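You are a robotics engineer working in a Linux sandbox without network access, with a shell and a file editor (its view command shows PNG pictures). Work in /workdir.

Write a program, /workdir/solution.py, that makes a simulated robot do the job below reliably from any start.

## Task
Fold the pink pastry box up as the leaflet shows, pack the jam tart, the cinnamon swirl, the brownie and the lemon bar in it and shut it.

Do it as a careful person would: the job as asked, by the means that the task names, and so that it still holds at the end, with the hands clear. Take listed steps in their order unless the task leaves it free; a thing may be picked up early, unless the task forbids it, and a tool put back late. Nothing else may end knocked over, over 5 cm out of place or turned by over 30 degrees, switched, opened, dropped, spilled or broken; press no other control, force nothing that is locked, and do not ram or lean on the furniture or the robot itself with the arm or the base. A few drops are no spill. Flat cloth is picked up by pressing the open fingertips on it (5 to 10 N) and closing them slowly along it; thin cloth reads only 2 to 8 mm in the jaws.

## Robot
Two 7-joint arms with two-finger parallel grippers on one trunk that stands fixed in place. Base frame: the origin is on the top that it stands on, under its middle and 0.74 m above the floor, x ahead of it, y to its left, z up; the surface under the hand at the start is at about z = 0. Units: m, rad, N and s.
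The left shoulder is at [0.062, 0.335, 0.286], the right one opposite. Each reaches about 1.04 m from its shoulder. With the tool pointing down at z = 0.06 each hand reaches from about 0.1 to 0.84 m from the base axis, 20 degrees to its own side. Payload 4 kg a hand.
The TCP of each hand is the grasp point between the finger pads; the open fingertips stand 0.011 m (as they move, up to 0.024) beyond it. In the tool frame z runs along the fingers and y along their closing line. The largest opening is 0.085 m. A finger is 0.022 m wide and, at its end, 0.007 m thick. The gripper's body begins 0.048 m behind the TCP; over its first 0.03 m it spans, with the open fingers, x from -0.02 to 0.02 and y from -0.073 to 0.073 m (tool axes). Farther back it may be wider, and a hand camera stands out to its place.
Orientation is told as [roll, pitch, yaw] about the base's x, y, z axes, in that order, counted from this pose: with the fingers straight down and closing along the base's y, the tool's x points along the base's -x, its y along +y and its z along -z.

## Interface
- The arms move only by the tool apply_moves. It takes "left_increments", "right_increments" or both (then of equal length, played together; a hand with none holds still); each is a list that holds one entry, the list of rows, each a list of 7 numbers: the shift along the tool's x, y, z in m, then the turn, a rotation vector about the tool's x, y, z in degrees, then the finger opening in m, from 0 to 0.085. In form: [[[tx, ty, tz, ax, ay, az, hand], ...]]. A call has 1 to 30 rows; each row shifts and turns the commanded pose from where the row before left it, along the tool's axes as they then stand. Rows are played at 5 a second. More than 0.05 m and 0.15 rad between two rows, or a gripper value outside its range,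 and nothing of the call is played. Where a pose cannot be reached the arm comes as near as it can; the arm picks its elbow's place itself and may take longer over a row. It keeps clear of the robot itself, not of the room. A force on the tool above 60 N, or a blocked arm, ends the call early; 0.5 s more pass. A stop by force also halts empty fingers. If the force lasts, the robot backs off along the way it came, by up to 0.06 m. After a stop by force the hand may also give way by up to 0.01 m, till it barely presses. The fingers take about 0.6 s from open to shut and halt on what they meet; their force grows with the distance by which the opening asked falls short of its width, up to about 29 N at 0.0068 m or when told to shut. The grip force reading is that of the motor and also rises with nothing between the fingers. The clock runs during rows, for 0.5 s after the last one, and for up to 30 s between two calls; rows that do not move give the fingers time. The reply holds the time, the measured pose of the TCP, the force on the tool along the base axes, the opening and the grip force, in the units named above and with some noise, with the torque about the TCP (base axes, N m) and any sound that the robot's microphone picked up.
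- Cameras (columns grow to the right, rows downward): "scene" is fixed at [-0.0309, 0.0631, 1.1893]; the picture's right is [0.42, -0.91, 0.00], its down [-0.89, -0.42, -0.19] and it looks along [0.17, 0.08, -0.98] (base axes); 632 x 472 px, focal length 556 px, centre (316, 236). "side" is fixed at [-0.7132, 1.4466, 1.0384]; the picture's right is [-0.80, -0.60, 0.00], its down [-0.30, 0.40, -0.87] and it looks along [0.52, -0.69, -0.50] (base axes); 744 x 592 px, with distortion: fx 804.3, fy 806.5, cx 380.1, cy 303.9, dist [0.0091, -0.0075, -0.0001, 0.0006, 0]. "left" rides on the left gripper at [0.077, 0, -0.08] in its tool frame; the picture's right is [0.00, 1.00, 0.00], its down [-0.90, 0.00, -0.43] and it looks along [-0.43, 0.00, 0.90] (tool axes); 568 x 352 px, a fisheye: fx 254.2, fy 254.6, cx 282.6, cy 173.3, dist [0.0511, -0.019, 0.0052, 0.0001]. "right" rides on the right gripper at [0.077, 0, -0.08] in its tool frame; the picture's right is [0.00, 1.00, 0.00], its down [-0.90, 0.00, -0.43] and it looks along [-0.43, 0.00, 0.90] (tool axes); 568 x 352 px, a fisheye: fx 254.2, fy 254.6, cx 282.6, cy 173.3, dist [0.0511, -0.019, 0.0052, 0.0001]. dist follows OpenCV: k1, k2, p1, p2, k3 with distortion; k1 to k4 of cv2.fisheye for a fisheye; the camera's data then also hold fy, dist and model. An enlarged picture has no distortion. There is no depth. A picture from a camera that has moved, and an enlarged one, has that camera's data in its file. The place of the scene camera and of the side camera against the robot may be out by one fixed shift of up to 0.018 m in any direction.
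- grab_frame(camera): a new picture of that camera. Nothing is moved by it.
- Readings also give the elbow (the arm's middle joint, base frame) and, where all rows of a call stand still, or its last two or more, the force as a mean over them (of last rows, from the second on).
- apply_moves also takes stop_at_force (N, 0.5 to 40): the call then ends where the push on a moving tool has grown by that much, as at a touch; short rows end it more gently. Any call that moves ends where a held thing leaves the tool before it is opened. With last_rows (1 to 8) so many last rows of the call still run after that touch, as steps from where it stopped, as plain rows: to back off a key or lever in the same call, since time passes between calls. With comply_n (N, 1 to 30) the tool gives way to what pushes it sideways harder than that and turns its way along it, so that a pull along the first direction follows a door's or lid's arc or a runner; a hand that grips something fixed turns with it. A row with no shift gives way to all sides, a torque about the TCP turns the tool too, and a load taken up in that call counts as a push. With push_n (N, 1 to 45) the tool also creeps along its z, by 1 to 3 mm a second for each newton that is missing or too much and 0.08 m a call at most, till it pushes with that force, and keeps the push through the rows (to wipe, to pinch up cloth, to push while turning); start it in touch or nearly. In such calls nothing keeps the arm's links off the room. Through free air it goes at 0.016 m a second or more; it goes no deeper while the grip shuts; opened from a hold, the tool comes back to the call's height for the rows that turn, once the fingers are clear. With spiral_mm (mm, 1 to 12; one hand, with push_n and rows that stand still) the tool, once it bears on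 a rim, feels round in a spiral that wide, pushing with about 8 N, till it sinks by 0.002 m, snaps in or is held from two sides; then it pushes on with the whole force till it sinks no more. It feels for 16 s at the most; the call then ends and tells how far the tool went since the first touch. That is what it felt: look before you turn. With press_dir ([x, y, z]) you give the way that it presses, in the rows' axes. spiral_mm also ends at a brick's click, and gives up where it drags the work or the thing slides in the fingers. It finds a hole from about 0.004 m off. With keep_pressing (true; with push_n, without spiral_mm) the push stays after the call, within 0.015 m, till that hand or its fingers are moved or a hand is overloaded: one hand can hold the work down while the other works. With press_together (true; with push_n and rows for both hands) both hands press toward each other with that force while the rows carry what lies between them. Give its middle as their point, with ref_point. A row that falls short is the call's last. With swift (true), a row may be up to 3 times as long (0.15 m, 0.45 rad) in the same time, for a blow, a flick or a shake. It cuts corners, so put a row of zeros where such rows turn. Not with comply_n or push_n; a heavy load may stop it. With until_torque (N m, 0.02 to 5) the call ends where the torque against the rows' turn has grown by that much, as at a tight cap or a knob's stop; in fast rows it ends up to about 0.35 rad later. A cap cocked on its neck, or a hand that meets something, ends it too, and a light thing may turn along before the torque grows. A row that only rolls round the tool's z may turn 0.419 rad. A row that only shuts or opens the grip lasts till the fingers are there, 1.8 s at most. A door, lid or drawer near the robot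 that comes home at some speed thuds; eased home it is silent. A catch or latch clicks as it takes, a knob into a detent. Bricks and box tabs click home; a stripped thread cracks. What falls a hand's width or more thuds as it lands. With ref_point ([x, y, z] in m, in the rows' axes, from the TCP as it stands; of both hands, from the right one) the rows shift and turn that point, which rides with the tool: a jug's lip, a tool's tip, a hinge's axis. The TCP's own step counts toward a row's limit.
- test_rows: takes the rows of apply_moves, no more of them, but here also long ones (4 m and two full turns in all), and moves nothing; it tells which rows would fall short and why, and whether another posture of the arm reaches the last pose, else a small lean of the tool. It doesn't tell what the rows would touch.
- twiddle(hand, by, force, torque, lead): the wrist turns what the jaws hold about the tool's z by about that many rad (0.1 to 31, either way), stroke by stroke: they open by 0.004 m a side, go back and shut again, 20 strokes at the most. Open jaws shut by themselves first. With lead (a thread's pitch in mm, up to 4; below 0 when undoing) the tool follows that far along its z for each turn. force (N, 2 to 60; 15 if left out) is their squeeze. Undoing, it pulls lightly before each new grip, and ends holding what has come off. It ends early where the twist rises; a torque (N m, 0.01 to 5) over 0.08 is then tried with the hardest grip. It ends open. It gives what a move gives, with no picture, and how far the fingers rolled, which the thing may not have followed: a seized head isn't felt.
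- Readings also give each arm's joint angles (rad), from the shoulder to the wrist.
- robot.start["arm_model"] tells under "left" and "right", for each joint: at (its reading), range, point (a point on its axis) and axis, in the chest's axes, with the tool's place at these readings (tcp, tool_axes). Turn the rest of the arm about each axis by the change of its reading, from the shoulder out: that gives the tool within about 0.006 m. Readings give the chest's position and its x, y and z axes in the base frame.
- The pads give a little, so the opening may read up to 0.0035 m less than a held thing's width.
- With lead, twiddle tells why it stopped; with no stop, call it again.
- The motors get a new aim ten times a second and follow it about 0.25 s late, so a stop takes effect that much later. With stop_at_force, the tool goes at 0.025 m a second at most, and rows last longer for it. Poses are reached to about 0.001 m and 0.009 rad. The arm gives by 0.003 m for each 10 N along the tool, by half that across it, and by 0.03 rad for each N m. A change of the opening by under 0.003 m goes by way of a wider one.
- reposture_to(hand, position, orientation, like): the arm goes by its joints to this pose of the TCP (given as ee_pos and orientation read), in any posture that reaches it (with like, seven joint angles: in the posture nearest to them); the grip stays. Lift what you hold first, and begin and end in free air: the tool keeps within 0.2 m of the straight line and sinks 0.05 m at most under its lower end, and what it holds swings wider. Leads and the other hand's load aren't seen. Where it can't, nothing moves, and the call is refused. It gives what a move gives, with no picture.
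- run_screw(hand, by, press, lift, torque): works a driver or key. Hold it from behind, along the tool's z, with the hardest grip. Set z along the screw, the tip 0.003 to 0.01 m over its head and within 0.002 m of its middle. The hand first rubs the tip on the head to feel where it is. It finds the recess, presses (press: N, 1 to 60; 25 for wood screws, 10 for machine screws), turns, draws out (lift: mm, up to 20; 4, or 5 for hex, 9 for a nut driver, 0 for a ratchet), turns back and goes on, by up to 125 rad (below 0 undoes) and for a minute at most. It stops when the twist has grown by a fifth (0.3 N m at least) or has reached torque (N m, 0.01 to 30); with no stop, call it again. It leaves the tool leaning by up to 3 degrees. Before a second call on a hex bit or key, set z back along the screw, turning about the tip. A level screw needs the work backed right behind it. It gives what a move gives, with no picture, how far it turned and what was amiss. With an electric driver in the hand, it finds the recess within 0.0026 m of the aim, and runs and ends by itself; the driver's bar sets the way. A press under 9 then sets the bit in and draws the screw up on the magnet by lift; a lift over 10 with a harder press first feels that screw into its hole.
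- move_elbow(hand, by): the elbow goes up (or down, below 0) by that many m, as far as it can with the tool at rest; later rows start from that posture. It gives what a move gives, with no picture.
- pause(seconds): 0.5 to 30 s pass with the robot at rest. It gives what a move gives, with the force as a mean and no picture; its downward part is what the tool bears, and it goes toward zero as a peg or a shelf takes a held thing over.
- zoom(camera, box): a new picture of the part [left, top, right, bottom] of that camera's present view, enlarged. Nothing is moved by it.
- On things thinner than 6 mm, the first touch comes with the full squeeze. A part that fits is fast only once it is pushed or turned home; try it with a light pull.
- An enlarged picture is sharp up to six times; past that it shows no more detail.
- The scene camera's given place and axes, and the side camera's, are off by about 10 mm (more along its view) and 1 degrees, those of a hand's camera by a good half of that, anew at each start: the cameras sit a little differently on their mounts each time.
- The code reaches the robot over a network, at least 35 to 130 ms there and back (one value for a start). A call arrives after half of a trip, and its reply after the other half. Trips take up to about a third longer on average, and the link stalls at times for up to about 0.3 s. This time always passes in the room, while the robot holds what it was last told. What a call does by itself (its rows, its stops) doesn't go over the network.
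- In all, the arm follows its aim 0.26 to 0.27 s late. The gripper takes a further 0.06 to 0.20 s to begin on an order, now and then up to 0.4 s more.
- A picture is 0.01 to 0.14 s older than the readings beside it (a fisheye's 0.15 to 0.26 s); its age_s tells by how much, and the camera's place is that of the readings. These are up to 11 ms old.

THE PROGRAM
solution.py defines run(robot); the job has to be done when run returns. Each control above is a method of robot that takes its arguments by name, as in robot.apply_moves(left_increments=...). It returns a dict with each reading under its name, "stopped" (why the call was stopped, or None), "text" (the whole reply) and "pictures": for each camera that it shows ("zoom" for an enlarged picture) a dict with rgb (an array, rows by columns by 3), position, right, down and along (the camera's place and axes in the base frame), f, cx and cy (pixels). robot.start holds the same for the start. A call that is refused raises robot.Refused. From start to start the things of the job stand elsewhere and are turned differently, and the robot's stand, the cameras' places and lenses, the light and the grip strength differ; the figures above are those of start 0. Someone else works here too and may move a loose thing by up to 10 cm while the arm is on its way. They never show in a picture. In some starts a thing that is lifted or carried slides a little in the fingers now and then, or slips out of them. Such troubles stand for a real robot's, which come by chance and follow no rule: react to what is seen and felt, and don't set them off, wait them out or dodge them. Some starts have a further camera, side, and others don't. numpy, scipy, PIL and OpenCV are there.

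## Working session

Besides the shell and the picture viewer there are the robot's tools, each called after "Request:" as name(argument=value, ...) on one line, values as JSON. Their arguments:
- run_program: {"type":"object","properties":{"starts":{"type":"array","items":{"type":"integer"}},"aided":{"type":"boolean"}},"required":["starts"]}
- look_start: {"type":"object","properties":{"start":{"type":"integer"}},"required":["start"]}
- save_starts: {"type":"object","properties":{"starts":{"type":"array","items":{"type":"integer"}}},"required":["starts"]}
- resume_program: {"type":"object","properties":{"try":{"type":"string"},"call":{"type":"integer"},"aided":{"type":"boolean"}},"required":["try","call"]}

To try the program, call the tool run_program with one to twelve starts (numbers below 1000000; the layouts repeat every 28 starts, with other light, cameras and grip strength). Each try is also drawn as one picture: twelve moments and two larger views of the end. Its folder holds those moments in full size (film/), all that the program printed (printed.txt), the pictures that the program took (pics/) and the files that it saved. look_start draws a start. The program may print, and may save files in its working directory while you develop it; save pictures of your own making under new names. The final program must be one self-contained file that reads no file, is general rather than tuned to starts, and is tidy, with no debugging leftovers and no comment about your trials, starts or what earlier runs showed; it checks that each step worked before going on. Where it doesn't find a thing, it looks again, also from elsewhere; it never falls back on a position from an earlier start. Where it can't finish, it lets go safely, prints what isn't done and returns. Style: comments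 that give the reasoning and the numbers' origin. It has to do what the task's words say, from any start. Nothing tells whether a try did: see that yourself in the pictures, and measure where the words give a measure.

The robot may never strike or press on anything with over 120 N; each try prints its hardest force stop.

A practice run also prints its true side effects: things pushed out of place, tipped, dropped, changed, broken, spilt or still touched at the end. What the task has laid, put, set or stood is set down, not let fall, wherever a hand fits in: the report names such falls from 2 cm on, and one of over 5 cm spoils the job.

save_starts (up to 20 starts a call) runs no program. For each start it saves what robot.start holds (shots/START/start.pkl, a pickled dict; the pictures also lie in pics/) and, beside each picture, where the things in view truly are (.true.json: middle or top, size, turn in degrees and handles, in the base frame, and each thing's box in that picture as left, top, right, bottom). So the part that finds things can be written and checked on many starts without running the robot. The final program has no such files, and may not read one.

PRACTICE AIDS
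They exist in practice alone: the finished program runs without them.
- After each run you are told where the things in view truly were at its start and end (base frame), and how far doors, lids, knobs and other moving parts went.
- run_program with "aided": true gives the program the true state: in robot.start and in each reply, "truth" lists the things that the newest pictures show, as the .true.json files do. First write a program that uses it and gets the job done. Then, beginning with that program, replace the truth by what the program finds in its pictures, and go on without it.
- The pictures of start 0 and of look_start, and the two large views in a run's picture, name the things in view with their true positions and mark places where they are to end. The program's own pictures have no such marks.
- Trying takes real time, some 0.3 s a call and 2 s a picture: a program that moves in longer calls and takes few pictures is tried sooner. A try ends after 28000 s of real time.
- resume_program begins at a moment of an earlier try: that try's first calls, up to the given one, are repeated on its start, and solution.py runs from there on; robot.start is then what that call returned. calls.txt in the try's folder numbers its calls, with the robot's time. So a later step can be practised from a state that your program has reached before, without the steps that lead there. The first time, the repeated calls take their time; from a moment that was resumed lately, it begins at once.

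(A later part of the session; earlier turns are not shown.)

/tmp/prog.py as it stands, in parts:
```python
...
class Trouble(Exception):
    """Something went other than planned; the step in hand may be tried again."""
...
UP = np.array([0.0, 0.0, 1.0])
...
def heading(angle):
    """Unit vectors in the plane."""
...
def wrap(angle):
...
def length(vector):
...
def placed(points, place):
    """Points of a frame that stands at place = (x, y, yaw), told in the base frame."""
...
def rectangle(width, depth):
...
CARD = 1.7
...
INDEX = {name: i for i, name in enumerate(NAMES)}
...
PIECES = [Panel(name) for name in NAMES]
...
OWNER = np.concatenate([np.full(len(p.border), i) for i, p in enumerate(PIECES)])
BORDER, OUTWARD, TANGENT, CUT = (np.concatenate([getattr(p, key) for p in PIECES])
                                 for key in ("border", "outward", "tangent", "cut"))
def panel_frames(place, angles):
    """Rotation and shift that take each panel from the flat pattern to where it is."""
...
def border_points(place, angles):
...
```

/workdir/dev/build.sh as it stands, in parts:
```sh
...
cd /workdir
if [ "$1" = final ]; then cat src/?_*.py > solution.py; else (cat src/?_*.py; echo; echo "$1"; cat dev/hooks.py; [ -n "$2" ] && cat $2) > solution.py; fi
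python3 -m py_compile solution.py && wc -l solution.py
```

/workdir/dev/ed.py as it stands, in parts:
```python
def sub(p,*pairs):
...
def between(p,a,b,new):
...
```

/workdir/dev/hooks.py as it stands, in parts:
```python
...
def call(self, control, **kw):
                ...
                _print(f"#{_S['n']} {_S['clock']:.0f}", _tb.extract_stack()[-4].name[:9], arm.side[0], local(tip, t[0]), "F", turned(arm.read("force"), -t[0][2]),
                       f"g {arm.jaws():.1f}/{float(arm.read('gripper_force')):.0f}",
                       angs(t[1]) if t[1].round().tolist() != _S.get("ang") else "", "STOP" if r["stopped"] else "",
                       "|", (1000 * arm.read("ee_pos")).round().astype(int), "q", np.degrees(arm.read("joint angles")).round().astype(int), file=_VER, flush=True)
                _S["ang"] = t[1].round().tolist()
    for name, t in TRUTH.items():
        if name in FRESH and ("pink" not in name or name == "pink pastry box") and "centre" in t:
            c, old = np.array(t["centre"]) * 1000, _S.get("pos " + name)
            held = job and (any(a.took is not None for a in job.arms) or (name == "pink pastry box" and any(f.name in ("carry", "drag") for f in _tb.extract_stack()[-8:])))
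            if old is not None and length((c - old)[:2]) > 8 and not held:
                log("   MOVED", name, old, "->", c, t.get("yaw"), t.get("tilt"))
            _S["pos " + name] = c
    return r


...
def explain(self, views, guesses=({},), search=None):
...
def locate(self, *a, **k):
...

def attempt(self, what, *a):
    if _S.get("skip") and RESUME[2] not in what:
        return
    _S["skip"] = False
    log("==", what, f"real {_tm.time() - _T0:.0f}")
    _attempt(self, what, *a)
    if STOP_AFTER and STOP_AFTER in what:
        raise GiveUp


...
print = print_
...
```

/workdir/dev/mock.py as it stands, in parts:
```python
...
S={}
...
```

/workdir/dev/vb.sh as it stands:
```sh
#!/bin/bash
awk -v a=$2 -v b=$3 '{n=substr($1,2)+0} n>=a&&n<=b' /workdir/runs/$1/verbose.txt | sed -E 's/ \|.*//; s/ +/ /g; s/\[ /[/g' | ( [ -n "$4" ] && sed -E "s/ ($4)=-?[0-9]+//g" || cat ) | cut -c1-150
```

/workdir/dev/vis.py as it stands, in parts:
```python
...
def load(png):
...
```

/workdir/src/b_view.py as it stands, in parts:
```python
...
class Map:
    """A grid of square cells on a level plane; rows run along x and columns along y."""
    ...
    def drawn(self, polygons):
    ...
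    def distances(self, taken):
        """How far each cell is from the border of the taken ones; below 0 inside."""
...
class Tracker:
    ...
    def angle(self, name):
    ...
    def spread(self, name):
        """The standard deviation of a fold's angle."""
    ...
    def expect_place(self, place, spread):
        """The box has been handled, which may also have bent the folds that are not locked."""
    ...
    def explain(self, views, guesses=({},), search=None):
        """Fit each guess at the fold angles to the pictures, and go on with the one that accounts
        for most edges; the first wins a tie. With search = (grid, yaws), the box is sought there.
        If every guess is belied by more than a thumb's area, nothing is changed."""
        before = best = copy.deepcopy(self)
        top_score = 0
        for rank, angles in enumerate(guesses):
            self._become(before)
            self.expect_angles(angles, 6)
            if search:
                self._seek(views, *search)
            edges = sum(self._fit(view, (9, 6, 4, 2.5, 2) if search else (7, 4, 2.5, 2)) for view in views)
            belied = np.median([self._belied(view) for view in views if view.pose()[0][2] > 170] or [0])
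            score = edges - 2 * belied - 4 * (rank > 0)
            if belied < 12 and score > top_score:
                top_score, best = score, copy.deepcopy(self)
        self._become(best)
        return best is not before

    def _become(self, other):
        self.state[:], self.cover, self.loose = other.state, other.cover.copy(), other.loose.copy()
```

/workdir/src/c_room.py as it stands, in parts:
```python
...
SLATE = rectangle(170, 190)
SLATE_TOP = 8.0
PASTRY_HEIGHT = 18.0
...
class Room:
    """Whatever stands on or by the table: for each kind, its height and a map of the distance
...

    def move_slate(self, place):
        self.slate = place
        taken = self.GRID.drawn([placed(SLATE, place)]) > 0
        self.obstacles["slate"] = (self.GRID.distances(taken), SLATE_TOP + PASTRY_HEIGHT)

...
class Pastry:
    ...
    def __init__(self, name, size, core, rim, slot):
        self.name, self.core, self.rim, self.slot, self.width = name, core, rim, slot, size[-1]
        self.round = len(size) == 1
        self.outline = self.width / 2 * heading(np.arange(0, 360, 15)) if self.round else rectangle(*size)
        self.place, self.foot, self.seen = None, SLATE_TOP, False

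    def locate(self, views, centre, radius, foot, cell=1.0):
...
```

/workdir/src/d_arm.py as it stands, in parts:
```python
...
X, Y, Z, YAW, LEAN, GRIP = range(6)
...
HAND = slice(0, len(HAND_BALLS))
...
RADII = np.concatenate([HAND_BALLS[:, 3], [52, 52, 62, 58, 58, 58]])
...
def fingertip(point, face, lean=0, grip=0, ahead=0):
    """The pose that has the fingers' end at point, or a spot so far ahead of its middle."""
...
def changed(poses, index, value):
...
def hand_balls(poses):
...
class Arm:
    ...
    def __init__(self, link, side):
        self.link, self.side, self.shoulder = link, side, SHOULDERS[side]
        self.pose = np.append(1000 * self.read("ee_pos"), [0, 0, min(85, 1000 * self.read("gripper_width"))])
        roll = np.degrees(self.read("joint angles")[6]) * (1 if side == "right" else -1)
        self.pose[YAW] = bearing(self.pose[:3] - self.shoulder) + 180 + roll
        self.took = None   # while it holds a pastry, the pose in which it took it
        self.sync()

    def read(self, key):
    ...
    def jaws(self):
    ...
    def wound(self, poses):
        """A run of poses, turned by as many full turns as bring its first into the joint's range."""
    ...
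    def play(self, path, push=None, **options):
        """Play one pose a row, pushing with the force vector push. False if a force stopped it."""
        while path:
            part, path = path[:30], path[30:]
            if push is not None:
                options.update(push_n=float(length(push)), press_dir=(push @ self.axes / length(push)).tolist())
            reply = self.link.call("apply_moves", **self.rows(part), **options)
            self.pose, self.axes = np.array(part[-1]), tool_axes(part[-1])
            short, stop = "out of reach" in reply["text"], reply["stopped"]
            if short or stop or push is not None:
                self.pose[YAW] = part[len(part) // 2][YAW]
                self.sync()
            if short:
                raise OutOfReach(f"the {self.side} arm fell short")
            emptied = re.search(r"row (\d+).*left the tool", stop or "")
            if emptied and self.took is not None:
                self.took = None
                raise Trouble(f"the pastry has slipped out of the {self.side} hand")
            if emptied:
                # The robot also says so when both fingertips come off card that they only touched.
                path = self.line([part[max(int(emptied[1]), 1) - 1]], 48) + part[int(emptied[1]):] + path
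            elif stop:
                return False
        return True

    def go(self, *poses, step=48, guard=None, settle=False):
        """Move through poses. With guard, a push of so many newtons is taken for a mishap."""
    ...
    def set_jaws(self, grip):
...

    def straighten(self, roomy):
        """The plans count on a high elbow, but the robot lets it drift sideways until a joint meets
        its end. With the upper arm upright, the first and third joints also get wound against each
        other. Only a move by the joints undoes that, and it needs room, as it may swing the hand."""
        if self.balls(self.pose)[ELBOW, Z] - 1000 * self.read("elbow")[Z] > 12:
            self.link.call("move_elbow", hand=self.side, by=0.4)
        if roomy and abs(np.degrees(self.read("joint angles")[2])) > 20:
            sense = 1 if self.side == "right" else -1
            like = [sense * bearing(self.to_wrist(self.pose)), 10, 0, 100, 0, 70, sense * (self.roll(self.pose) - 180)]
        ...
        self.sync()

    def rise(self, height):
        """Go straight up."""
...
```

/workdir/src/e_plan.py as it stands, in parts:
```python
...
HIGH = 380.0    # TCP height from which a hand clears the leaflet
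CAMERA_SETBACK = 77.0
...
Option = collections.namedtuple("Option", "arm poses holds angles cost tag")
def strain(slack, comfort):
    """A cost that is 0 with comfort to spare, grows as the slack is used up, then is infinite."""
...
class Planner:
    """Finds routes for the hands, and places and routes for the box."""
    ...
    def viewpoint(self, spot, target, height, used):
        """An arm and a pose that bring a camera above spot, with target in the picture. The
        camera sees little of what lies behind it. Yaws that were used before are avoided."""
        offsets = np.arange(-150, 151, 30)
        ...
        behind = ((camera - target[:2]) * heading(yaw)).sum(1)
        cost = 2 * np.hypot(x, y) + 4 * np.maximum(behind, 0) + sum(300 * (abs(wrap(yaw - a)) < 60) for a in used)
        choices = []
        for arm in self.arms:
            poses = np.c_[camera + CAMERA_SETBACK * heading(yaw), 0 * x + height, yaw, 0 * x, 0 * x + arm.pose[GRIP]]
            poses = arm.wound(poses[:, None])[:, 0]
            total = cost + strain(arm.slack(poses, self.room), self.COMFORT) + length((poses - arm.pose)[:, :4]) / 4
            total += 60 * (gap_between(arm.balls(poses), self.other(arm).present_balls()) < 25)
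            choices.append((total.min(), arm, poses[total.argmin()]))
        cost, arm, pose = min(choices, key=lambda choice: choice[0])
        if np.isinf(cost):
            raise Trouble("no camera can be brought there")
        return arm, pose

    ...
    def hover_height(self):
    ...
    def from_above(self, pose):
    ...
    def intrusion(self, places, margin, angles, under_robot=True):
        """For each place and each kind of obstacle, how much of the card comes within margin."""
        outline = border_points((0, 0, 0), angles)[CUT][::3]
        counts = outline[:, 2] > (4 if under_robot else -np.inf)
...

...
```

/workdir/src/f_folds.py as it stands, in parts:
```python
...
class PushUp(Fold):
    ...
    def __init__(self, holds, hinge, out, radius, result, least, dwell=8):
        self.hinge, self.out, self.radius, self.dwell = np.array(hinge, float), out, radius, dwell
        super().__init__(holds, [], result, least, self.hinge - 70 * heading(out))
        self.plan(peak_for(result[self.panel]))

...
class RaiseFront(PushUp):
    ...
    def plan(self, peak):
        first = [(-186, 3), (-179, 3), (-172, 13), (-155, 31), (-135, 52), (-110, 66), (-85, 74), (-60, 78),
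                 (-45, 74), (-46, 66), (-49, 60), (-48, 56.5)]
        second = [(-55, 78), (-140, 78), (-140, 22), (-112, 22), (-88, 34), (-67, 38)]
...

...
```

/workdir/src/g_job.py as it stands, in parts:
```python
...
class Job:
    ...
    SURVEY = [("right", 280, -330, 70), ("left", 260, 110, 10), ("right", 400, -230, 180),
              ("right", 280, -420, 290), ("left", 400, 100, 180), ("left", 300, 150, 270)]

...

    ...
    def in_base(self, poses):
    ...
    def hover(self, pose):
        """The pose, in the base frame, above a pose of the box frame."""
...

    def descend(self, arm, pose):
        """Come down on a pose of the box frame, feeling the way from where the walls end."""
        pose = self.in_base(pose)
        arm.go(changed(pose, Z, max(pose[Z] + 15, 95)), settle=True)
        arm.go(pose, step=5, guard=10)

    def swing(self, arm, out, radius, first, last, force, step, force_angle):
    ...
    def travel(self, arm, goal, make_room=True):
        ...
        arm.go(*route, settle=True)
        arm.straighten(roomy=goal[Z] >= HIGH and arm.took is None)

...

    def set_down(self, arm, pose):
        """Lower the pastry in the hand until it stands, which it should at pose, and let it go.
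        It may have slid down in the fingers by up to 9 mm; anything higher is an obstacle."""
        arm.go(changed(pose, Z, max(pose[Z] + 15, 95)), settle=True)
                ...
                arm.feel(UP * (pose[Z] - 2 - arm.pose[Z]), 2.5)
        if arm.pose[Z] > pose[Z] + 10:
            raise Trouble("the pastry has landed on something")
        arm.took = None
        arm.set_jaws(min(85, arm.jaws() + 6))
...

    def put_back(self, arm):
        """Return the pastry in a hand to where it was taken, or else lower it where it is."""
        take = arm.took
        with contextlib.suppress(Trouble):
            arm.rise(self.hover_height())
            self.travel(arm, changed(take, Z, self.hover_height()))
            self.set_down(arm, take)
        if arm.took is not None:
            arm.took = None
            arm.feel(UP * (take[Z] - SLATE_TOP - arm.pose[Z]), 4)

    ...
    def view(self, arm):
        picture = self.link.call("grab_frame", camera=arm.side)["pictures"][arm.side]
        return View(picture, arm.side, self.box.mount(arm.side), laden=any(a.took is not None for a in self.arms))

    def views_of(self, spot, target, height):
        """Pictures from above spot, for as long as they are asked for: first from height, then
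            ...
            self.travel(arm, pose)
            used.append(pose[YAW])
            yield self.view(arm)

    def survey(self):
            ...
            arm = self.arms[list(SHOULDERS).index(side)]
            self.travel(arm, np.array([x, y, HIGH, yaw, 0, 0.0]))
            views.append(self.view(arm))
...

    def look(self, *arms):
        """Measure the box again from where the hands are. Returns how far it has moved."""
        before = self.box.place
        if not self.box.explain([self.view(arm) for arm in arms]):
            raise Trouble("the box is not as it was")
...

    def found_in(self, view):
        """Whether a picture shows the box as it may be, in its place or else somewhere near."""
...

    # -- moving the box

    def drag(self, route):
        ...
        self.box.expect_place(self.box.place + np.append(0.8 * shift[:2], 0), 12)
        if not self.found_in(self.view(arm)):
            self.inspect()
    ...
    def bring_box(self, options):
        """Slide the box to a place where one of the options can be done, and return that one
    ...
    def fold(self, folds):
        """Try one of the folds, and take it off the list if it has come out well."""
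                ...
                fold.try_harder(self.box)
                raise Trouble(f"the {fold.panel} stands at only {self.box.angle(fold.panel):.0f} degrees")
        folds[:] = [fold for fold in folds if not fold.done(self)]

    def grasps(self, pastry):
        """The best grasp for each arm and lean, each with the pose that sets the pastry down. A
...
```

```bash
cd /workdir && cat > /tmp/s.py <<'E'
import glob,pickle,numpy as np
rows=[]
for f in sorted(glob.glob('shots/*/start.pkl')):
    d=pickle.load(open(f,'rb'))
    for s in ('left','right'):
        g=np.asarray(d['pictures'][s]['rgb']).astype(float)
        rows.append((round((g.min(-1)>245).mean(),2),round((g.max(-1)<25).mean(),2),int(np.median(g)),f.split('/')[1],s))
print(len(rows)); print(sorted(rows)[-6:]); print(sorted(rows,key=lambda r:r[1])[-4:]);print(sorted(rows,key=lambda r:r[2])[:4],sorted(rows,key=lambda r:r[2])[-6:])
E
python3 /tmp/s.py; cat dev/mock.py | head -80; cat dev/ed.py
```

```text
152
[(np.float64(0.07), np.float64(0.04), 150, '2020', 'left'), (np.float64(0.07), np.float64(0.05), 144, '29', 'left'), (np.float64(0.08), np.float64(0.04), 176, '2030', 'left'), (np.float64(0.09), np.float64(0.05), 146, '2037', 'left'), (np.float64(0.1), np.float64(0.04), 121, '2013', 'left'), (np.float64(0.11), np.float64(0.04), 170, '16', 'left')]
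[(np.float64(0.0), np.float64(0.07), 104, '2010', 'left'), (np.float64(0.0), np.float64(0.07), 75, '2013', 'right'), (np.float64(0.0), np.float64(0.07), 76, '2018', 'right'), (np.float64(0.0), np.float64(0.08), 87, '2002', 'right')]
[(np.float64(0.0), np.float64(0.07), 75, '2013', 'right'), (np.float64(0.0), np.float64(0.07), 76, '2018', 'right'), (np.float64(0.0), np.float64(0.06), 81, '2031', 'right'), (np.float64(0.0), np.float64(0.07), 82, '1004', 'right')] [(np.float64(0.04), np.float64(0.04), 160, '23', 'left'), (np.float64(0.01), np.float64(0.04), 160, '9', 'right'), (np.float64(0.01), np.float64(0.04), 161, '22', 'right'), (np.float64(0.0), np.float64(0.04), 164, '8', 'left'), (np.float64(0.11), np.float64(0.04), 170, '16', 'left'), (np.float64(0.08), np.float64(0.04), 176, '2030', 'left')]
# kinematic dry run of the planning: python3 dev/mock.py [-v] starts...
import pickle,sys,time,glob,json,os
_dir=os.getcwd()
open('/tmp/prog.py','w').write("".join(open(f).read() for f in sorted(glob.glob('src/?_*.py'))))
exec(compile(open('/tmp/prog.py').read(),'/tmp/prog.py','exec'))
np.set_printoptions(precision=0,suppress=True,linewidth=200)
ROOMS=pickle.load(open('dev/rooms0.pkl','rb'))
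VERB='-v' in sys.argv
class Bot:
    class Refused(Exception): pass
S={}
def setup(job,s):
    r=ROOMS[s];G=Room.GRID;room=job.room
    corners=cv2.boxPoints(cv2.minAreaRect(G.xy[r['free']].astype('f4')))
    table=G.drawn([corners])>0
    a,b=sorted(corners[np.argsort(corners[:,0])[2:]],key=lambda c:c[1])
    room.obstacles['wall']=((G.xy-a)@heading(bearing(b-a)+90),np.inf)
    room.obstacles['near edge']=(G.xy[...,0]+70+WALL,CARD)
    hole=ndimage.binary_opening(table&~r['free']&(G.xy[...,0]>200)&(G.xy[...,1]>-100),np.ones((16,16)))
    hole=ndimage.binary_dilation(hole,iterations=3)&~r['free']
    room.set_clutter((hole|~table)&(G.xy[...,0]>=90))
    room.move_slate(r['slate']);job.box.expect_place(r['box'],1)
    for p in job.pastries: p.place=r['pastries'][p.name].copy();p.seen=True
def read(self,key):
    if not hasattr(self,'axes'): return np.array(self.link.readings[f'{self.side}_{key}'],float)
    if key=='ee_pos': return self.pose[:3]/1000
    if key=='elbow': return self.balls(self.pose)[len(HAND_BALLS)+2]/1000
    return np.array(0.)
_sync=Arm.sync
def sync(self):
    if not hasattr(self,'axes'): _sync(self)
def play(self,path,push=None,**o):
    job=S['job'];P=np.array(path);S['rows']+=len(P);S['calls']+=1+(len(P)-1)//30
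    span=length(self.to_wrist(P));roll=self.roll(P)
    if span.min()<245 or span.max()>735 or roll.min()<5 or roll.max()>355:
        raise Trouble(f'MOCK short {self.side} span {span.min():.0f} {span.max():.0f} roll {roll.min():.0f} {roll.max():.0f} {P[-1]}')
    B=self.balls(P);oth=job.planner.other(self).present_balls()
    g=gap_between(B,oth).min()
    if g<-12: S['warn'].append(f'{S["tag"]}: arms {g:.0f}')
    for kind,gap in job.room.gaps(B):
        m=(gap-RADII)[...,slice(None) if kind in('wall','clutter') else HAND].min()
        if m<-3 and kind!='slate': S['warn'].append(f'{S["tag"]}: {kind} {m:.0f}')
    self.pose=P[-1].copy();self.axes=tool_axes(self.pose);return True
def touch_down(self,h): self.pose[Z]+=h-self.tip()[2]
def jaws(self): return S['w'] if self.pose[GRIP]>20 else 2.
def press(self,f,keep=False):
    if keep and self.tip()[2]<14: touch_down(self,CARD+11*abs(np.sin(np.radians(self.pose[LEAN]))))
    elif keep: self.pose[Z]-=5
Arm.read,Arm.sync,Arm.play,Arm.touch_down,Arm.jaws,Arm.press=read,sync,play,touch_down,jaws,press
Arm.feel=lambda self,shift,f:self.play([self.pose+np.append(shift,[0,0,0])])
PushUp.lift_edge=lambda *a:None
Link.clicks=property(lambda s:time.time(),lambda s,v:None)
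Arm.rehearse=lambda *a:None
Arm.straighten=lambda *a,**k:None
Link.wait=lambda *a:None
Job.view=lambda s,a:S.__setitem__('pics',S['pics']+1)
Tracker.explain=lambda *a,**k:True
Tracker.spread=lambda *a:0
def locate(self,*a,**k): S['w']=self.width;self.seen=True;return True
Pastry.locate=locate
_choose=Planner.choose
def choose(self,options):
    t=time.time();o,h,route=_choose(self,options)
    S['tag']=o.tag[0].panel if isinstance(o.tag,tuple) else 'take'
    if len(route)>1: S['moves']+=1
    if VERB: print('  ',S['tag'],o.arm.side[0],o.poses[1][3:5],None if h is None else h[1][[0,1,3,4]],route[0],route[-1] if len(route)>1 else 'stay',f'{time.time()-t:.1f}s')
    return o,h,route
Planner.choose=choose
if os.path.exists('dev/mock_extra.py'): exec(open('dev/mock_extra.py').read())
def one(s):
    r=Bot();r.start=pickle.load(open(f'shots/{s}/start.pkl','rb'))
    job=Job(r);S.update(job=job,rows=0,calls=0,pics=0,moves=0,warn=[],tag='survey',w=0)
    def survey():
        setup(job,s)
        for side,x,y,yaw in job.SURVEY:
            a=job.arms[list(SHOULDERS).index(side)];a.pose=np.array([x,y,HIGH,yaw,0,0.]);a.axes=tool_axes(a.pose)
    job.survey=survey
    t=time.time();print(f'--- {s}',end=' ' if not VERB else '\n');job.run()
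    print('   ',{k:S[k] for k in('rows','calls','pics','moves')},f'{time.time()-t:.0f}s',sorted(set(S['warn']))[:6],flush=True)
if __name__=='__main__':
def sub(p,*pairs):
    s=open(p).read()
    for a,b in pairs:
        assert s.count(a)==1,(p,s.count(a),a[:60])
        s=s.replace(a,b)
    open(p,'w').write(s)
def between(p,a,b,new):
    s=open(p).read();i=s.index(a);j=s.index(b,i) if b else len(s)
    open(p,'w').write(s[:i]+new+s[j:])
```

```bash
cd /workdir && for s in 57 33 58 31 64; do echo == $s; grep -E "locate|== pack|== shut|slip|left the" runs/049_start$s/log.txt | cut -c1-170 | tail -n +5 | head -22; done
```

```text
== 57
[503 #215]    TXT stopped in row 2 (right hand): the held thing left the tool; the commanded pose is now the measured one
[1112 #477] == pack the pastries real 2219
[1117 #479]   locate brownie True err [ 0.  9. 12.] true [ 249. -656.  180.] 0.017 0
[1150 #496]   locate brownie True err [-1.  0.  0.] true [ 249. -656.  180.] 0.017 0
[1176 #509]   locate brownie True err [ 1.5 -1.  -4. ] true [ 392. -320.  -20.] 0.011 0
[1182 #511]   locate lemon bar True err [1. 0. 1.] true [ 166. -646.   92.] 0.017 0
[1208 #527]   locate lemon bar True err [ 1.1 -1.1 -1. ] true [ 452. -330.  160.] 0.011 0
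[1214 #529]   locate cinnamon swirl True err [ 0. -2.  0.] true [ 181. -555. -148.] 0.017 0
[1238 #545]   locate cinnamon swirl True err [ 2.  -1.1  0. ] true [ 414. -274. -154.] 0.011 0
[1241 #547]   locate jam tart True err [ 1. -1.  0.] true [ 264. -563.  172.] 0.017 0
[1266 #560]   locate jam tart True err [0.  1.2 0. ] true [ 475. -287.   10.] 0.011 0
[1266 #560] == shut the lid real 2492
== 33
[1090 #473] == pack the pastries real 2187
[1101 #477]   locate brownie True err [ 1. -1. -1.] true [ 311. -294.  -74.] 0.017 0
[1123 #490]   locate brownie False err [ -93. -385.  -73.] true [405.  90.  -2.] 0.011 0
[1130 #492]   locate lemon bar True err [ 0.  0. -3.] true [ 324. -376. -162.] 0.017 0
[1161 #507]   locate lemon bar True err [-1.6  0.4  1. ] true [349.  79. 179.] 0.011 0
[1173 #511]   locate cinnamon swirl True err [ 0. -1.  0.] true [ 233. -387.  -42.] 0.017 0
[1194 #524]   locate cinnamon swirl True err [ 0.1 -0.8  0. ] true [406.  46. -27.] 0.011 0
[1197 #526]   locate jam tart True err [ 0. -1.  0.] true [ 218. -304.  -82.] 0.017 0
[1221 #539]   locate jam tart True err [-1.1 -1.3  0. ] true [347.  37.  75.] 0.011 0
[1221 #539] == shut the lid real 2413
== 58
[987 #435] == pack the pastries real 2160
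[991 #437]   locate brownie True err [ 1.  1. -1.] true [ 256. -602.  -77.] 0.017 0
[1020 #452]   locate brownie True err [-2.  -0.2 -3. ] true [275.  81.   9.] 0.011 0
[1027 #454]   locate lemon bar True err [ 1. -1. -3.] true [ 266. -684. -165.] 0.017 0
[1034 #457]   locate lemon bar True err [ 1. -1.  0.] true [ 266. -684. -165.] 0.017 0
[1063 #473]   locate lemon bar True err [-3.2 -0.9  1. ] true [224.  64.   8.] 0.011 0
[1070 #475]   locate cinnamon swirl True err [1. 1. 0.] true [ 174. -692.  -45.] 0.017 0
[1076 #478]   locate cinnamon swirl True err [-1. -1.  0.] true [ 174. -692.  -45.] 0.017 0
[1108 #493]   locate cinnamon swirl True err [-0.  -0.8  0. ] true [ 280.   34. -102.] 0.011 0
[1122 #497]   locate jam tart True err [ 2. -1.  0.] true [ 162. -609.  -85.] 0.017 0
[1150 #512]   locate jam tart True err [-1.2 -2.3  0. ] true [225.  18. 162.] 0.011 0
[1150 #512] == shut the lid real 2459
== 31
[1054 #445] == pack the pastries real 2136
[1060 #448]   locate brownie True err [ 0. -1. -3.] true [ 379. -237. -126.] 0.017 0
[1087 #464]   locate brownie True err [ 0.8 -2.4  0. ] true [ 549.  -51. -108.] 0.011 0
[1092 #466]   locate lemon bar True err [ 0. -1. -2.] true [ 322. -298.  146.] 0.017 0
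[1122 #483]   locate lemon bar True err [ 0.8 -0.2  0. ] true [ 558.    8. -108.] 0.011 0
[1136 #487]   locate cinnamon swirl True err [-1. -1.  0.] true [ 257. -234.  -94.] 0.017 0
[1162 #501]   locate cinnamon swirl True err [ 0.4 -2.1  0. ] true [505. -33.  91.] 0.011 0
[1169 #503]   locate jam tart True err [ 2. -1.  0.] true [ 312. -170. -134.] 0.017 0
[1179 #509]    TXT stopped in row 11 (left hand): the held thing left the tool; the commanded pose is now the measured one
[1179 #509] PRINT While trying to pack the pastries: the pastry has slipped out of the left hand.
[1192 #515]   locate jam tart True err [ 0. -3.  0.] true [ 353. -111. -114.] 0.009 0
[1195 #517]   locate jam tart True err [-1. -1.  0.] true [ 353. -111. -114.] 0.009 0
[1250 #539]   locate jam tart True err [ 1. -2.  0.] true [ 356. -115. -117.] 0.009 0
[1253 #541]   locate jam tart True err [-1. -1.  0.] true [ 356. -115. -117.] 0.009 0
== 64
[995 #422] == pack the pastries real 2147
[1026 #435]   locate brownie True err [-1. -1.  1.] true [ 195. -190.   35.] 0.017 0
[1053 #448]   locate brownie True err [-1.1  0.2 -1. ] true [ 294.  113. -128.] 0.011 0
[1060 #450]   locate lemon bar True err [ 0.  0. -1.] true [ 268. -151.  -53.] 0.017 0
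[1072 #456]    TXT stopped in row 11 (left hand): the held thing left the tool; the commanded pose is now the measured one
[1072 #456] PRINT While trying to pack the pastries: the pastry has slipped out of the left hand.
[1084 #462]   locate lemon bar True err [ 0. -1.  7.] true [265. -79. -19.] 0.014 9
[1088 #464]   locate lemon bar True err [1. 0. 4.] true [265. -79. -19.] 0.014 9
[1138 #493]   locate lemon bar True err [-1.  1. -1.] true [272. -75. -17.] 0.014 18
[1143 #495]   locate lemon bar True err [ 2. -1.  2.] true [272. -75. -17.] 0.014 18
```

```bash
cd /workdir && ls runs/049_start84 runs/049_start84/pics | head -40; python3 - <<'E'
import glob,numpy as np
from PIL import Image
fs=sorted(glob.glob('runs/049_start84/pics/*.png'))
for f in fs:
    g=np.asarray(Image.open(f).convert('RGB')).astype(float)
    print(f.split('/')[-1],round((g.min(-1)>245).mean(),2),int(np.median(g)),end=' | ')
E
cat runs/049_start84/log.txt | head; cat runs/049_start84/printed.txt | head
```

```text
runs/049_start84:
calls.txt
film
film.png
joints.pkl
log.txt
pics
printed.txt
records.pkl
room.pkl
solution.py
verbose.txt

runs/049_start84/pics:
000_left.json
000_left.png
000_right.json
000_right.png
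000_scene.json
000_scene.png
000_side.json
000_side.png
008_right.json
008_right.png
010_left.json
010_left.png
013_right.json
013_right.png
017_right.json
017_right.png
021_left.json
021_left.png
023_left.json
023_left.png
037_right.json
037_right.png
046_right.json
046_right.png
047_left.json
047_left.png
000_left.png 0.91 255 | 000_right.png 0.01 133 | 000_scene.png 0.01 156 | 000_side.png 0.01 172 | 008_right.png 0.0 105 | 010_left.png 0.82 254 | 013_right.png 0.05 128 | 017_right.png 0.03 110 | 021_left.png 0.84 254 | 023_left.png 0.81 254 | 037_right.png 0.0 140 | 046_right.png 0.02 118 | 047_left.png 0.82 254 | 052_right.png 0.02 122 | 053_left.png 0.85 254 | 077_left.png 0.78 254 | 081_left.png 0.8 254 | 087_right.png 0.0 126 | 090_right.png 0.01 128 | 098_right.png 0.0 105 | 101_left.png 0.79 254 | 102_right.png 0.04 147 | 107_left.png 0.82 254 | 108_right.png 0.01 127 | 130_right.png 0.0 122 | 134_right.png 0.0 98 | 141_right.png 0.0 116 | 147_right.png 0.0 108 | 148_left.png 0.8 254 | 153_right.png 0.0 105 | 154_left.png 0.83 254 | 167_right.png 0.03 118 | 171_left.png 0.83 254 | 175_left.png 0.83 254 | 177_left.png 0.84 254 | 180_left.png 0.85 254 | 182_left.png 0.8 254 | 186_left.png 0.85 254 | 189_left.png 0.86 254 | 192_left.png 0.8 254 | 194_left.png 0.83 254 | [5 #3]    TXT right hand out of reach, approached as far as the arm can: row 1
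[40 #18]   look-search rlrrll err [-4.3 -0.2  0.1]  | 
[40 #18]   locate brownie False err None true [ 308. -158.  -86.] 0.017 0
[40 #18]   locate lemon bar True err [1. 0. 0.] true [ 303. -241. -174.] 0.017 0
[40 #18]   locate cinnamon swirl False err None true [ 212. -233.  -54.] 0.017 0
[40 #18]   locate jam tart False err None true [ 214. -149.  -94.] 0.017 0
[40 #18] survey [112.3 149.2 -82.9] slate [ 255 -190   87] [None, array([ 304, -241,    6]), None, None] (13.5s)
[40 #18] == put up the sides real 92
[40 #18] choose right side r [180.   0.] hold [-58.   5. 270.  12.] [112.3 149.2 -82.9] -> [292.3 109.2 -82.9] (1.0s)
[67 #22]    TXT right hand out of reach, approached as far as the arm can: row 1
```

```bash
cd /workdir && dev/vb.sh 049_start64 436 448 '[A-Za-z]+' | cut -c1-130; echo; dev/vb.sh 049_start64 465 490 '[A-Za-z]+' | cut -c1-130; grep -E "^\[(10[89]|11[0-9])" runs/049_start64/log.txt | cut -c1-160 | head -20
```

```text
#436 1030 pick l [279. 15.6 45.5] F [-0.4 0.7 -1.3] g 61.9/0 
#437 1032 pick l [277.5 12.1 21.4] F [-0.3 -0.2 0. ] g 61.9/0 
#438 1033 pick l [277.4 12.1 17.6] F [-0.1 -0.8 0.8] g 40.0/15 
#439 1034 pick l [277.4 12.1 17.6] F [-0.2 -0.2 0.2] g 40.0/15 
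#440 1036 rise l [277.4 10.9 130.2] F [-0.4 -0.8 -1.3] g 40.0/15 
#441 1042 travel l [-44.1 -12.4 129.7] F [0.7 0.4 0.8] g 40.0/15 
#443 1044 set_down l [-43.9 -11.5 73.7] F [0.2 0.4 0.3] g 40.0/15 
#444 1047 set_down l [-41.6 -12.4 34.3] F [0.1 0.9 -0.5] g 40.0/15 
#445 1050 set_down l [-41.5 -13.2 11.5] F [-0.4 -0.2 0.5] g 40.0/15 STOP
#446 1051 set_down l [-41.4 -13.2 12.3] F [0.4 -0. 0.5] g 46.5/0 
#447 1053 rise l [-39.3 -11.4 135.6] F [0.2 1. 1.1] g 46.5/0 

#465 1092 pick l [147.3 36.7 42.7] F [0.3 -0.4 -0.4] g 55.9/0 
#466 1093 pick l [146. 34.3 22.4] F [-0.4 -0.1 0.3] g 55.9/0 
#467 1094 pick l [146.2 34.6 19.4] F [-0.4 -1. 0.3] g 34.1/15 
#468 1096 pick l [146.3 34.7 19.4] F [-0. 0.1 -0.3] g 34.1/15 
#469 1097 rise l [146.6 34.1 133.4] F [0.8 0.6 -0.8] g 34.1/15 
#470 1100 travel l [14.7 -17.3 132.9] F [0.5 0.6 -0.4] g 34.1/15 
#472 1102 set_down l [15.6 -15.3 71.5] F [0.2 0.3 -0.4] g 34.1/14 
#473 1104 set_down l [13.3 -17.7 38. ] F [0.5 -0.8 -1. ] g 34.1/15 
#474 1106 set_down l [13. -17.1 26.6] F [0.1 -0.3 -0.4] g 33.1/13 STOP
#475 1108 set_down l [13.4 -17.4 25.9] F [-0.8 -0.5 0.5] g 33.1/13 STOP
#476 1109 set_down l [13.6 -17.4 25.7] F [0.4 0.1 1.3] g 33.1/12 STOP
#477 1110 set_down l [13.2 -18. 25.7] F [-0.3 -0.1 0.3] g 33.1/12 STOP
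#478 1112 rise l [16.1 -18.2 132.7] F [-0.3 -0. -0.5] g 33.1/12 
#479 1114 travel l [143.8 33.6 134.3] F [-0.6 0.1 0.2] g 33.1/13 
#480 1116 set_down l [147.7 34.1 73.8] F [-0.8 0.6 -0.7] g 33.1/12 
#481 1118 set_down l [143.7 35.1 42.9] F [-0.4 0.3 0. ] g 33.1/12 
#482 1121 set_down l [143.5 36.5 23.6] F [0.8 -0. 0. ] g 33.1/13 STOP
#483 1122 set_down l [143.7 36.4 23. ] F [1. -0.2 -0.9] g 33.1/12 STOP
#484 1123 set_down l [144.7 36.2 22.8] F [-0.9 -0.8 0. ] g 33.1/12 STOP
#485 1124 set_down l [145.3 35.5 22.4] F [0.2 0.5 0.1] g 33.1/12 STOP
#486 1126 set_down l [144.9 35.8 23.2] F [-0.6 -0.8 0. ] g 39.1/0 
#487 1128 rise l [145.9 34.9 135.3] F [0.6 -0.7 0.1] g 39.1/0 
#488 1129 rise r [478.6 215.5 360.3] F [-0. -1.2 -0.3] g 30.1/0 
#489 1130 rise l [146.6 36.1 186.9] F [-0.2 0.4 0.8] g 39.1/0 
#490 1136 travel l [73.1 55.4 162.7] F [0.2 1. 0.3] g 39.1/0 
[1084 #462]   locate lemon bar True err [ 0. -1.  7.] true [265. -79. -19.] 0.014 9
[1084 #462] choose take [265.  -80.   39.8 168.    0.   34. ] l [-15.   0.] hold None [ 289.6   71.3 -113.4] -> stay (0.0s)
[1088 #464]   locate lemon bar True err [1. 0. 4.] true [265. -79. -19.] 0.014 9
[1100 #471]   look l err [-0.4 -2.  -0.3]  | 
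[1110 #477] PRINT While trying to pack the pastries: the pastry has landed on something.
[1136 #491]   look l err [-0.3 -1.7 -0.4]  | 
[1138 #493]   locate lemon bar True err [-1.  1. -1.] true [272. -75. -17.] 0.014 18
[1138 #493] choose take [271.  -74.   39.8 162.    0.   34. ] l [-15.   0.] hold None [ 289.6   70.9 -113.4] -> stay (0.0s)
[1143 #495]   locate lemon bar True err [ 2. -1.  2.] true [272. -75. -17.] 0.014 18
[1152 #499] PRINT While trying to pack the pastries: the lemon bar is not between the fingers.
[1154 #501] PRINT Not done: pack the pastries; shut the lid.
[1157 #503] END real 2420
[1157 #503] Rbe=82 Lbe=81 B=14 L=4 Rw=87 Fl=69 {'brownie': ([-42.0, -14.0, 11.0], 0), 'lemon bar': ([140.0, 39.0, 14.0], 17), 'cinnamon swirl': ([273.0, 135.0, 
```

```bash
cd /workdir && cp -r src dev/src_050 && cat > /tmp/e.py <<'E'
exec(open('dev/ed.py').read())
# ---- arms
sub('src/d_arm.py',
('''        self.took = None   # while it holds a pastry, the pose in which it took it
''','''        self.load = None   # the pastry that it holds
        # A camera whose picture is mostly pure white or black is of no use.
        grey = np.asarray(link.readings["pictures"][side]["rgb"]).mean(-1)
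        self.sighted = ((grey > 20) & (grey < 245)).mean() > 0.4
'''),
('''            if emptied and self.took is not None:
                self.took = None
                raise''','''            if self.load and (emptied or self.jaws() < self.pose[GRIP] + 1):
                self.unload()
                raise'''),
('''    def straighten(self, roomy):''','''    def unload(self):
        """The pastry leaves the hand, and will be found about here."""
        self.load.place[:2], self.load = self.pose[:2], None

    def straighten(self, roomy):'''))
# ---- tracker
sub('src/b_view.py',('self._become(before)','self.become(before)'),('self._become(best)','self.become(best)'),('def _become(','def become('))
# ---- room
sub('src/c_room.py',
('''    def move_slate(self, place):
        self.slate = place
        taken = self.GRID.drawn([placed(SLATE, place)]) > 0
''','''    def move_slate(self, place, strays=()):
        """Pastries that have strayed onto the table count with it, with room for fingers round them."""
        self.slate = place
        taken = self.GRID.drawn([placed(SLATE, place)]) > 0
        for stray in strays:
            taken |= length(self.GRID.xy - stray[:2]) < 50
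'''),
('''        self.name, self.core, self.rim, self.slot, self.width = name, core, rim, slot, size[-1]
        self.round = len(size) == 1
        self.outline = self.width / 2 * heading(np.arange(0, 360, 15)) if self.round else rectangle(*size)
        self.place, self.foot, self.seen = None, SLATE_TOP, False
''','''        self.name, self.size, self.core, self.rim, self.slot = name, size, core, rim, np.array(slot, float)
        self.round = len(size) == 1
        self.outline = size[0] / 2 * heading(np.arange(0, 360, 15)) if self.round else rectangle(*size)
        self.place, self.foot, self.seen = None, SLATE_TOP, False
        self.taken = None   # the hand's pose in which it was last picked up

    def slot_in(self, box):
        return placed(self.slot, box.place) + box.place * UP

    def misfit(self, box):
        """About how far its corners are from where they belong; a degree moves them by half a mm."""
        off = self.place - self.slot_in(box)
        return length(off[:2]) + (0 if self.round else abs(wrap(2 * off[2])) / 4)
'''))
# ---- planner
sub('src/e_plan.py',
('''        outline = border_points((0, 0, 0), angles)[CUT][::3]''','''        outline = border_points((0, 0, 0), angles)[CUT | (OWNER == INDEX["base"])][::3]'''),
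('''        camera sees little of what lies behind it. Yaws that were used before are avoided."""''',
 '''        camera sees little of what lies behind it. It is placed and turned unlike the poses in used."""'''),
('''        cost = 2 * np.hypot(x, y) + 4 * np.maximum(behind, 0) + sum(300 * (abs(wrap(yaw - a)) < 60) for a in used)
        choices = []
        for arm in self.arms:
''','''        cost = 2 * np.hypot(x, y) + 4 * np.maximum(behind, 0)
        for pose in used:
            cost += 300 * (abs(wrap(yaw - pose[YAW])) < 60)
            cost += 300 * (length(camera - pose[:2] + CAMERA_SETBACK * heading(pose[YAW])) < 55)
        choices = []
        for arm in [arm for arm in self.arms if arm.sighted]:
'''),
('''        cost, arm, pose = min(choices, key=lambda choice: choice[0])
        if np.isinf(cost):
            raise Trouble("no camera''','''        cost, arm, pose = min(choices, key=lambda choice: choice[0], default=(np.inf, None, None))
        if np.isinf(cost):
            raise Trouble("no camera'''))
open('src/e_plan.py','a').write('''

class Surroundings:
    """The heights of everything round a pastry, which tell how it lies and how to take it."""

    SPARE = 16   # the fingers come down this much wider than the pastry, which is seen to 3 mm

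    def __init__(self, pastry, others, planner):
        self.pastry, self.planner = pastry, planner
        grid, box = Map(pastry.place[:2] - 100, pastry.place[:2] + 100, 2.5), planner.box
        card = 0
        for piece, spin, shift in zip(PIECES, *panel_frames(box.place, box.angles)):
            corners, normal = piece.corners @ spin.T + shift, spin[:, 2]
            top = corners[:, 2].max()
            if abs(normal[2]) > 0.7:
                top = corners[0, 2] - (grid.xy - corners[0, :2]) @ normal[:2] / normal[2]
            card = np.maximum(card, (top + CARD / 2) * grid.drawn([corners]))
        heights = np.maximum(card, SLATE_TOP * grid.drawn([placed(SLATE, planner.room.slate)]))
        for other in others:
            heights = np.maximum(heights, (other.foot + PASTRY_HEIGHT) * grid.drawn([placed(other.outline, other.place)]))
        depth = grid.distances(grid.drawn([placed(pastry.outline, pastry.place)]) > 0)
        # It lies flat if its middle is borne and nothing under it is higher, give or take the
        # 8 mm to which the slate's place is known.
        middle = heights[depth < -10].min()
        self.flat = heights[depth < 8].max() < middle + 1 and not card[depth < 0].any()
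        self.foot = middle if self.flat else heights[depth < 0].mean()
        self.posts = np.dstack([grid.xy, heights])[heights > self.foot + 9]

    def crowding(self, takes):
        """A cost for coming close to something, as the hand stands open round the pastry."""
        balls = hand_balls(takes + np.eye(6)[GRIP] * self.SPARE)[:, :, None]
        above = np.maximum(balls[..., 2] - self.posts[:, 2], 0)
        gaps = np.hypot(length(balls[..., :2] - self.posts[:, :2]), above) - RADII[HAND, None]
        return 30 * np.maximum(4 - gaps.min((1, 2), initial=np.inf), 0)

    def grasps(self, any_way=False):
        """The best grasp for each arm and lean: cost, arm and pose. A hand must lean to reach what
        lies close to its shoulder. The jaws close across the pastry's width, or else any way."""
        pastry = self.pastry
        turns = np.arange(0, 360, 20 if pastry.round else 90 if any_way else 180)
        # The fingers' ends stop at half the pastry's height, and in any case above the slate's.
        spot = (*pastry.place[:2], max(self.foot + PASTRY_HEIGHT / 2, SLATE_TOP + 3))
        for lean in (0, 7, -7, 14, -14):
            takes = np.array([fingertip(spot, pastry.place[2] + turn, lean, pastry.size[0 if turn % 180 else -1])
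                              for turn in turns])
            crowding = self.crowding(takes)
            for arm in self.planner.arms:
                slack = arm.slack(arm.wound(takes[:, None]), self.planner.room, over_slate=True)[:, 0]
                costs = strain(slack, Planner.COMFORT) + crowding + 3 * abs(lean) + 150 * (not arm.sighted)
                if np.isfinite(costs.min()):
                    yield costs.min(), arm, takes[costs.argmin()]

    def into_slot(self):
        """The options for packing the pastry. The hand keeps its lean throughout."""
        slot = self.pastry.slot
        for cost, arm, take in self.grasps():
            for turn in ((0, 180) if take[LEAN] == 0 else (0,) if take[LEAN] > 0 else (180,)):
                put = fingertip((*slot[:2], CARD + PASTRY_HEIGHT / 2), slot[2] + turn, *take[LEAN:])
                yield Option(arm, self.planner.from_above(put), [(0, None)], self.planner.box.angles, cost, take)

    def into_the_open(self):
        """An arm and two poses that take the pastry to the nearest stretch of bare table."""
        room, box = self.planner.room, self.planner.box
        cost, arm, take = min(self.grasps(any_way=True), key=lambda grasp: grasp[0], default=(np.inf, None, None))
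        if np.isinf(cost):
            raise Trouble(f"no hand can get at the {self.pastry.name}")
        spots = Room.GRID.xy[::4, ::4].reshape(-1, 2)
        puts = fingertip((0, 0, PASTRY_HEIGHT / 2), *take[YAW:]) + np.c_[spots, np.zeros((len(spots), 4))]
        # No point inside the box or its lid is more than 67 mm from their borders.
        gaps = [gap for _, gap in room.gaps(np.c_[spots, np.zeros(len(spots))])]
        gaps = np.min(gaps + [length(spots[:, None] - border_points(box.place, box.angles)[::3, :2]).min(1) - 15], 0)
        costs = strain(arm.slack(arm.wound(puts[:, None])[:, 0], room), Planner.COMFORT) + length(spots - take[:2])
        costs += strain(gaps[:, None] - 55, 45)
        if np.isinf(costs.min()):
            raise Trouble("there is no room on the table")
        return arm, take, puts[costs.argmin()]
''')
# ---- folds
sub('src/f_folds.py',
('''        super().__init__(holds, [], result, least, self.hinge - 70 * heading(out))
''','''        # From within, a panel that is half up has the outline of a flat one; so that is seen from without.
        half_up = len(result) == 1 and max(result.values()) < 55
        super().__init__(holds, [], result, least, self.hinge + (30 if half_up else -70) * heading(out))
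'''),
('''                 (-45, 74), (-46, 66), (-49, 60), (-48, 56.5)]''','''                 (-45, 74), (-52, 68), (-58, 60), (-58, 53)]'''))
# ---- job
J='src/g_job.py'
sub(J,
('arm.straighten(roomy=goal[Z] >= HIGH and arm.took is None)','arm.straighten(roomy=goal[Z] >= HIGH and not arm.load)'),
('''    def set_down(self, arm, pose):
        """Lower the pastry in the hand until it stands, which it should at pose, and let it go.
        It may have slid down in the fingers by up to 9 mm; anything higher is an obstacle."""''',
'''    def set_down(self, arm, pose, leeway=10):
        """Lower the pastry in the hand until it stands, which it should at pose, and let it go.
        It may have slid down in the fingers by the leeway; anything higher is an obstacle."""'''),
('''pose[Z] + 10:
            raise Trouble("the pastry has landed on something")
        arm.took = None''','''pose[Z] + leeway:
            raise Trouble("the pastry has landed on something")
        arm.unload()'''),
('        take = arm.took\n','        take = arm.load.taken\n'),
('''            self.set_down(arm, take)
        if arm.took is not None:
            arm.took = None
''','''            self.set_down(arm, take, PASTRY_HEIGHT)
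        if arm.load:
            arm.unload()
'''),
('''                if arm.took is not None:
                    self.put_back''','''                if arm.load:
                    self.put_back'''),
('laden=any(a.took is not None for a in self.arms)','laden=any(a.load for a in self.arms)'),
('used.append(pose[YAW])','used.append(pose)'),
('("right", 280, -420, 290)','("right", 280, -420, 280)'),
('''            self.travel(arm, np.array([x, y, HIGH, yaw, 0, 0.0]))''','''            if not arm.sighted:
                # The other hand stands in, as far across as it reaches.
                arm, y = self.planner.other(arm), np.clip(y, -130, 130)
            self.travel(arm, np.array([x, y, HIGH, yaw, 0, 0.0]))'''),
('''        before = self.box.place
        if not self.box.explain([self.view(arm) for arm in arms]):''','''        before, views = self.box.place, [self.view(arm) for arm in arms if arm.sighted]
        if views and not self.box.explain(views):'''),
('if not self.found_in(self.view(arm)):','if not (arm.sighted and self.found_in([self.view(arm)])):'),
('''                raise Trouble(f"the {fold.panel} stands at only {self.box.angle(fold.panel):.0f} degrees")
''','''                raise Trouble(f"the {fold.panel} stands at only {self.box.angle(fold.panel):.0f} degrees")
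        self.doubt = self.NO_DOUBT
'''))
between(J,'    def found_in(','    # -- moving the box','''    def found_in(self, views):
        """Whether pictures show the box as it may be, in its place or else, by the last, somewhere near."""
        x, y, yaw = self.box.place
        near = (Map((x - 420, y - 420), (x + 420, y + 420), 4), yaw + np.arange(-60, 61, 4))
        return self.box.explain(views, self.doubt[2]) or self.box.explain(views[-1:], self.doubt[2], near)

    def inspect(self):
        """Find out where the box is and how far it is folded. One picture is believed only if it
        plainly shows what was hoped for; two folds can have the same outline from one place."""
        vantage, panel, outcomes = self.doubt
        self.box.expect_place(self.box.place, 3)
        before, views = copy.deepcopy(self.box), []
        hoped = outcomes[0].get(panel, self.box.angle(panel))
        spot, target = (placed(point, self.box.place) for point in (vantage, PIECES[INDEX[panel]].corners[:2].mean(0)))
        for view in self.views_of(spot, target, self.hover_height() + 30):
            views.append(view)
            self.box.become(before)
            if self.found_in(views):
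                if len(views) > 1 or (self.box.spread(panel) < 4 and abs(self.box.angle(panel) - hoped) < 12):
                    return
        raise Trouble("the box is not in sight")

''')
between(J,'    def grasps(self','    def attempt(','''    def surroundings(self, pastry):
        others = [other for other in self.pastries if other is not pastry and other.place is not None]
        return Surroundings(pastry, others, self.planner)

    def find_pastry(self, pastry):
        """Look for it where it was last known to be, then on the slate, then in the box."""
        for spot in [spot for spot in (pastry.place, self.room.slate, self.box.place) if spot is not None]:
            for view in itertools.islice(self.views_of(spot, spot, 260), 2):
                if pastry.locate([view], spot, 150, SLATE_TOP, cell=2):
                    pastry.locate([view], pastry.place, 15, self.surroundings(pastry).foot)
                    return
        raise Trouble(f"the {pastry.name} is not in sight")

    def pick(self, pastry, arm, take):
        """Pick a pastry up, about as planned in take. A hand that cannot see has the other look."""
        planned, width = pastry.place, take[GRIP]
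        take = changed(take, GRIP, width + Surroundings.SPARE)
        if not arm.sighted:
            self.find_pastry(pastry)
        self.travel(arm, changed(take, Z, self.hover_height()))
        there = not arm.sighted or pastry.locate([self.view(arm)], planned, 25, pastry.foot)
        pastry.seen = False
        if not there or length((pastry.place - planned)[:2]) > 15:
            raise Trouble(f"the {pastry.name} is not where it was")
        take[:2] += (pastry.place - planned)[:2]
        if not pastry.round:
            take[YAW] += wrap(2 * (pastry.place - planned)[2]) / 2
        self.descend_on(arm, take)
        # Asking for 4 mm less than its width squeezes it with 6 to 11 N.
        arm.set_jaws(width - 4)
        arm.go(arm.pose, settle=True)
        if abs(arm.jaws() - width) > 2.8:
            raise Trouble(f"the {pastry.name} is not between the fingers")
        arm.load, pastry.taken = pastry, arm.pose
        arm.rise(self.hover_height())

    def rescue(self, pastry):
        """A pastry that lies tilted, or on the card, cannot be gripped so that it fits its slot.
        It is first taken, by whatever grasp there is room for, to where it lies flat and free."""
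        arm, take, put = self.surroundings(pastry).into_the_open()
        self.pick(pastry, arm, take)
        put[YAW:] = arm.pose[YAW:]
        self.travel(arm, changed(put, Z, self.hover_height()))
        self.set_down(arm, put, np.inf)
        self.find_pastry(pastry)

    def place(self, pastry):
        option, _ = self.bring_box(list(self.surroundings(pastry).into_slot()))
        arm = option.arm
        self.pick(pastry, arm, option.tag)
        put = changed(option.poses[0], GRIP, arm.pose[GRIP])
        self.travel(arm, self.hover(put))
        if self.look(arm) > 10:
            raise Trouble("the box has been moved")
        self.set_down(arm, self.in_base(put))
        # The hand has felt it stand on the box's floor. Only a picture that shows otherwise counts.
        self.box.expect_place(self.box.place, 2)
        view = self.view(arm)
        self.box.explain([view])
        if pastry.locate([view], pastry.slot_in(self.box), 30, CARD) and pastry.misfit(self.box) > 12:
            raise Trouble(f"the {pastry.name} has missed its slot")

    def pack(self, pastries):
        """Put the first of the pastries in its slot, and take it off the list."""
        pastry = pastries[0]
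        for packed in set(self.pastries) - set(pastries):
            packed.place, packed.foot = packed.slot_in(self.box), CARD
        if not pastry.seen:
            self.find_pastry(pastry)
        if pastry.misfit(self.box) > 5:
            if not self.surroundings(pastry).flat:
                self.rescue(pastry)
            self.room.move_slate(self.room.slate, [stray.place for stray in pastries if stray.foot == 0])
            self.place(pastry)
        pastries.remove(pastry)

''')
sub(J,('''    def descend(self, arm, pose):
        """Come down on a pose of the box frame, feeling the way from where the walls end."""
        pose = self.in_base(pose)
        arm.go(changed(pose, Z, max(pose[Z] + 15, 95)), settle=True)
        arm.go(pose, step=5, guard=10)
''','''    def descend(self, arm, pose):
        arm.sink(self.in_base(pose))
'''),
('self.descend_on(arm, take)','arm.sink(take)'),
('''        arm.go(changed(pose, Z, max(pose[Z] + 15, 95)), settle=True)
        arm.go(pose + np.append((PASTRY_HEIGHT + 6) * UP, np.zeros(3)), step=5, guard=8)
''','''        arm.sink(changed(pose, Z, pose[Z] + PASTRY_HEIGHT + 6))
'''))
open('src/d_arm.py','a').write('''
    def sink(self, pose):
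        """Come down on a pose, feeling the way from where the box's walls end."""
        self.go(changed(pose, Z, max(pose[Z] + 15, 95)), settle=True)
        self.go(pose, step=5, guard=10)
''')
sub('dev/hooks.py',('any(a.took is not None for a in job.arms)','any(a.load for a in job.arms)'))
sub('dev/mock.py',("def locate(self,*a,**k): S['w']=self.width;","def locate(self,*a,**k): S['w']=self.size[-1];"))
E
python3 /tmp/e.py && grep -n "took\|\.width\|_become" src/*.py dev/hooks.py dev/mock.py dev/mock_extra.py 2>/dev/null; tail -8 dev/mock.py; nproc
```

```text
        setup(job,s)
        for side,x,y,yaw in job.SURVEY:
            a=job.arms[list(SHOULDERS).index(side)];a.pose=np.array([x,y,HIGH,yaw,0,0.]);a.axes=tool_axes(a.pose)
    job.survey=survey
    t=time.time();print(f'--- {s}',end=' ' if not VERB else '\n');job.run()
    print('   ',{k:S[k] for k in('rows','calls','pics','moves')},f'{time.time()-t:.0f}s',sorted(set(S['warn']))[:6],flush=True)
if __name__=='__main__':
    for s in [int(a) for a in sys.argv[1:] if a[0]!='-'] or range(28): one(s)
2
```

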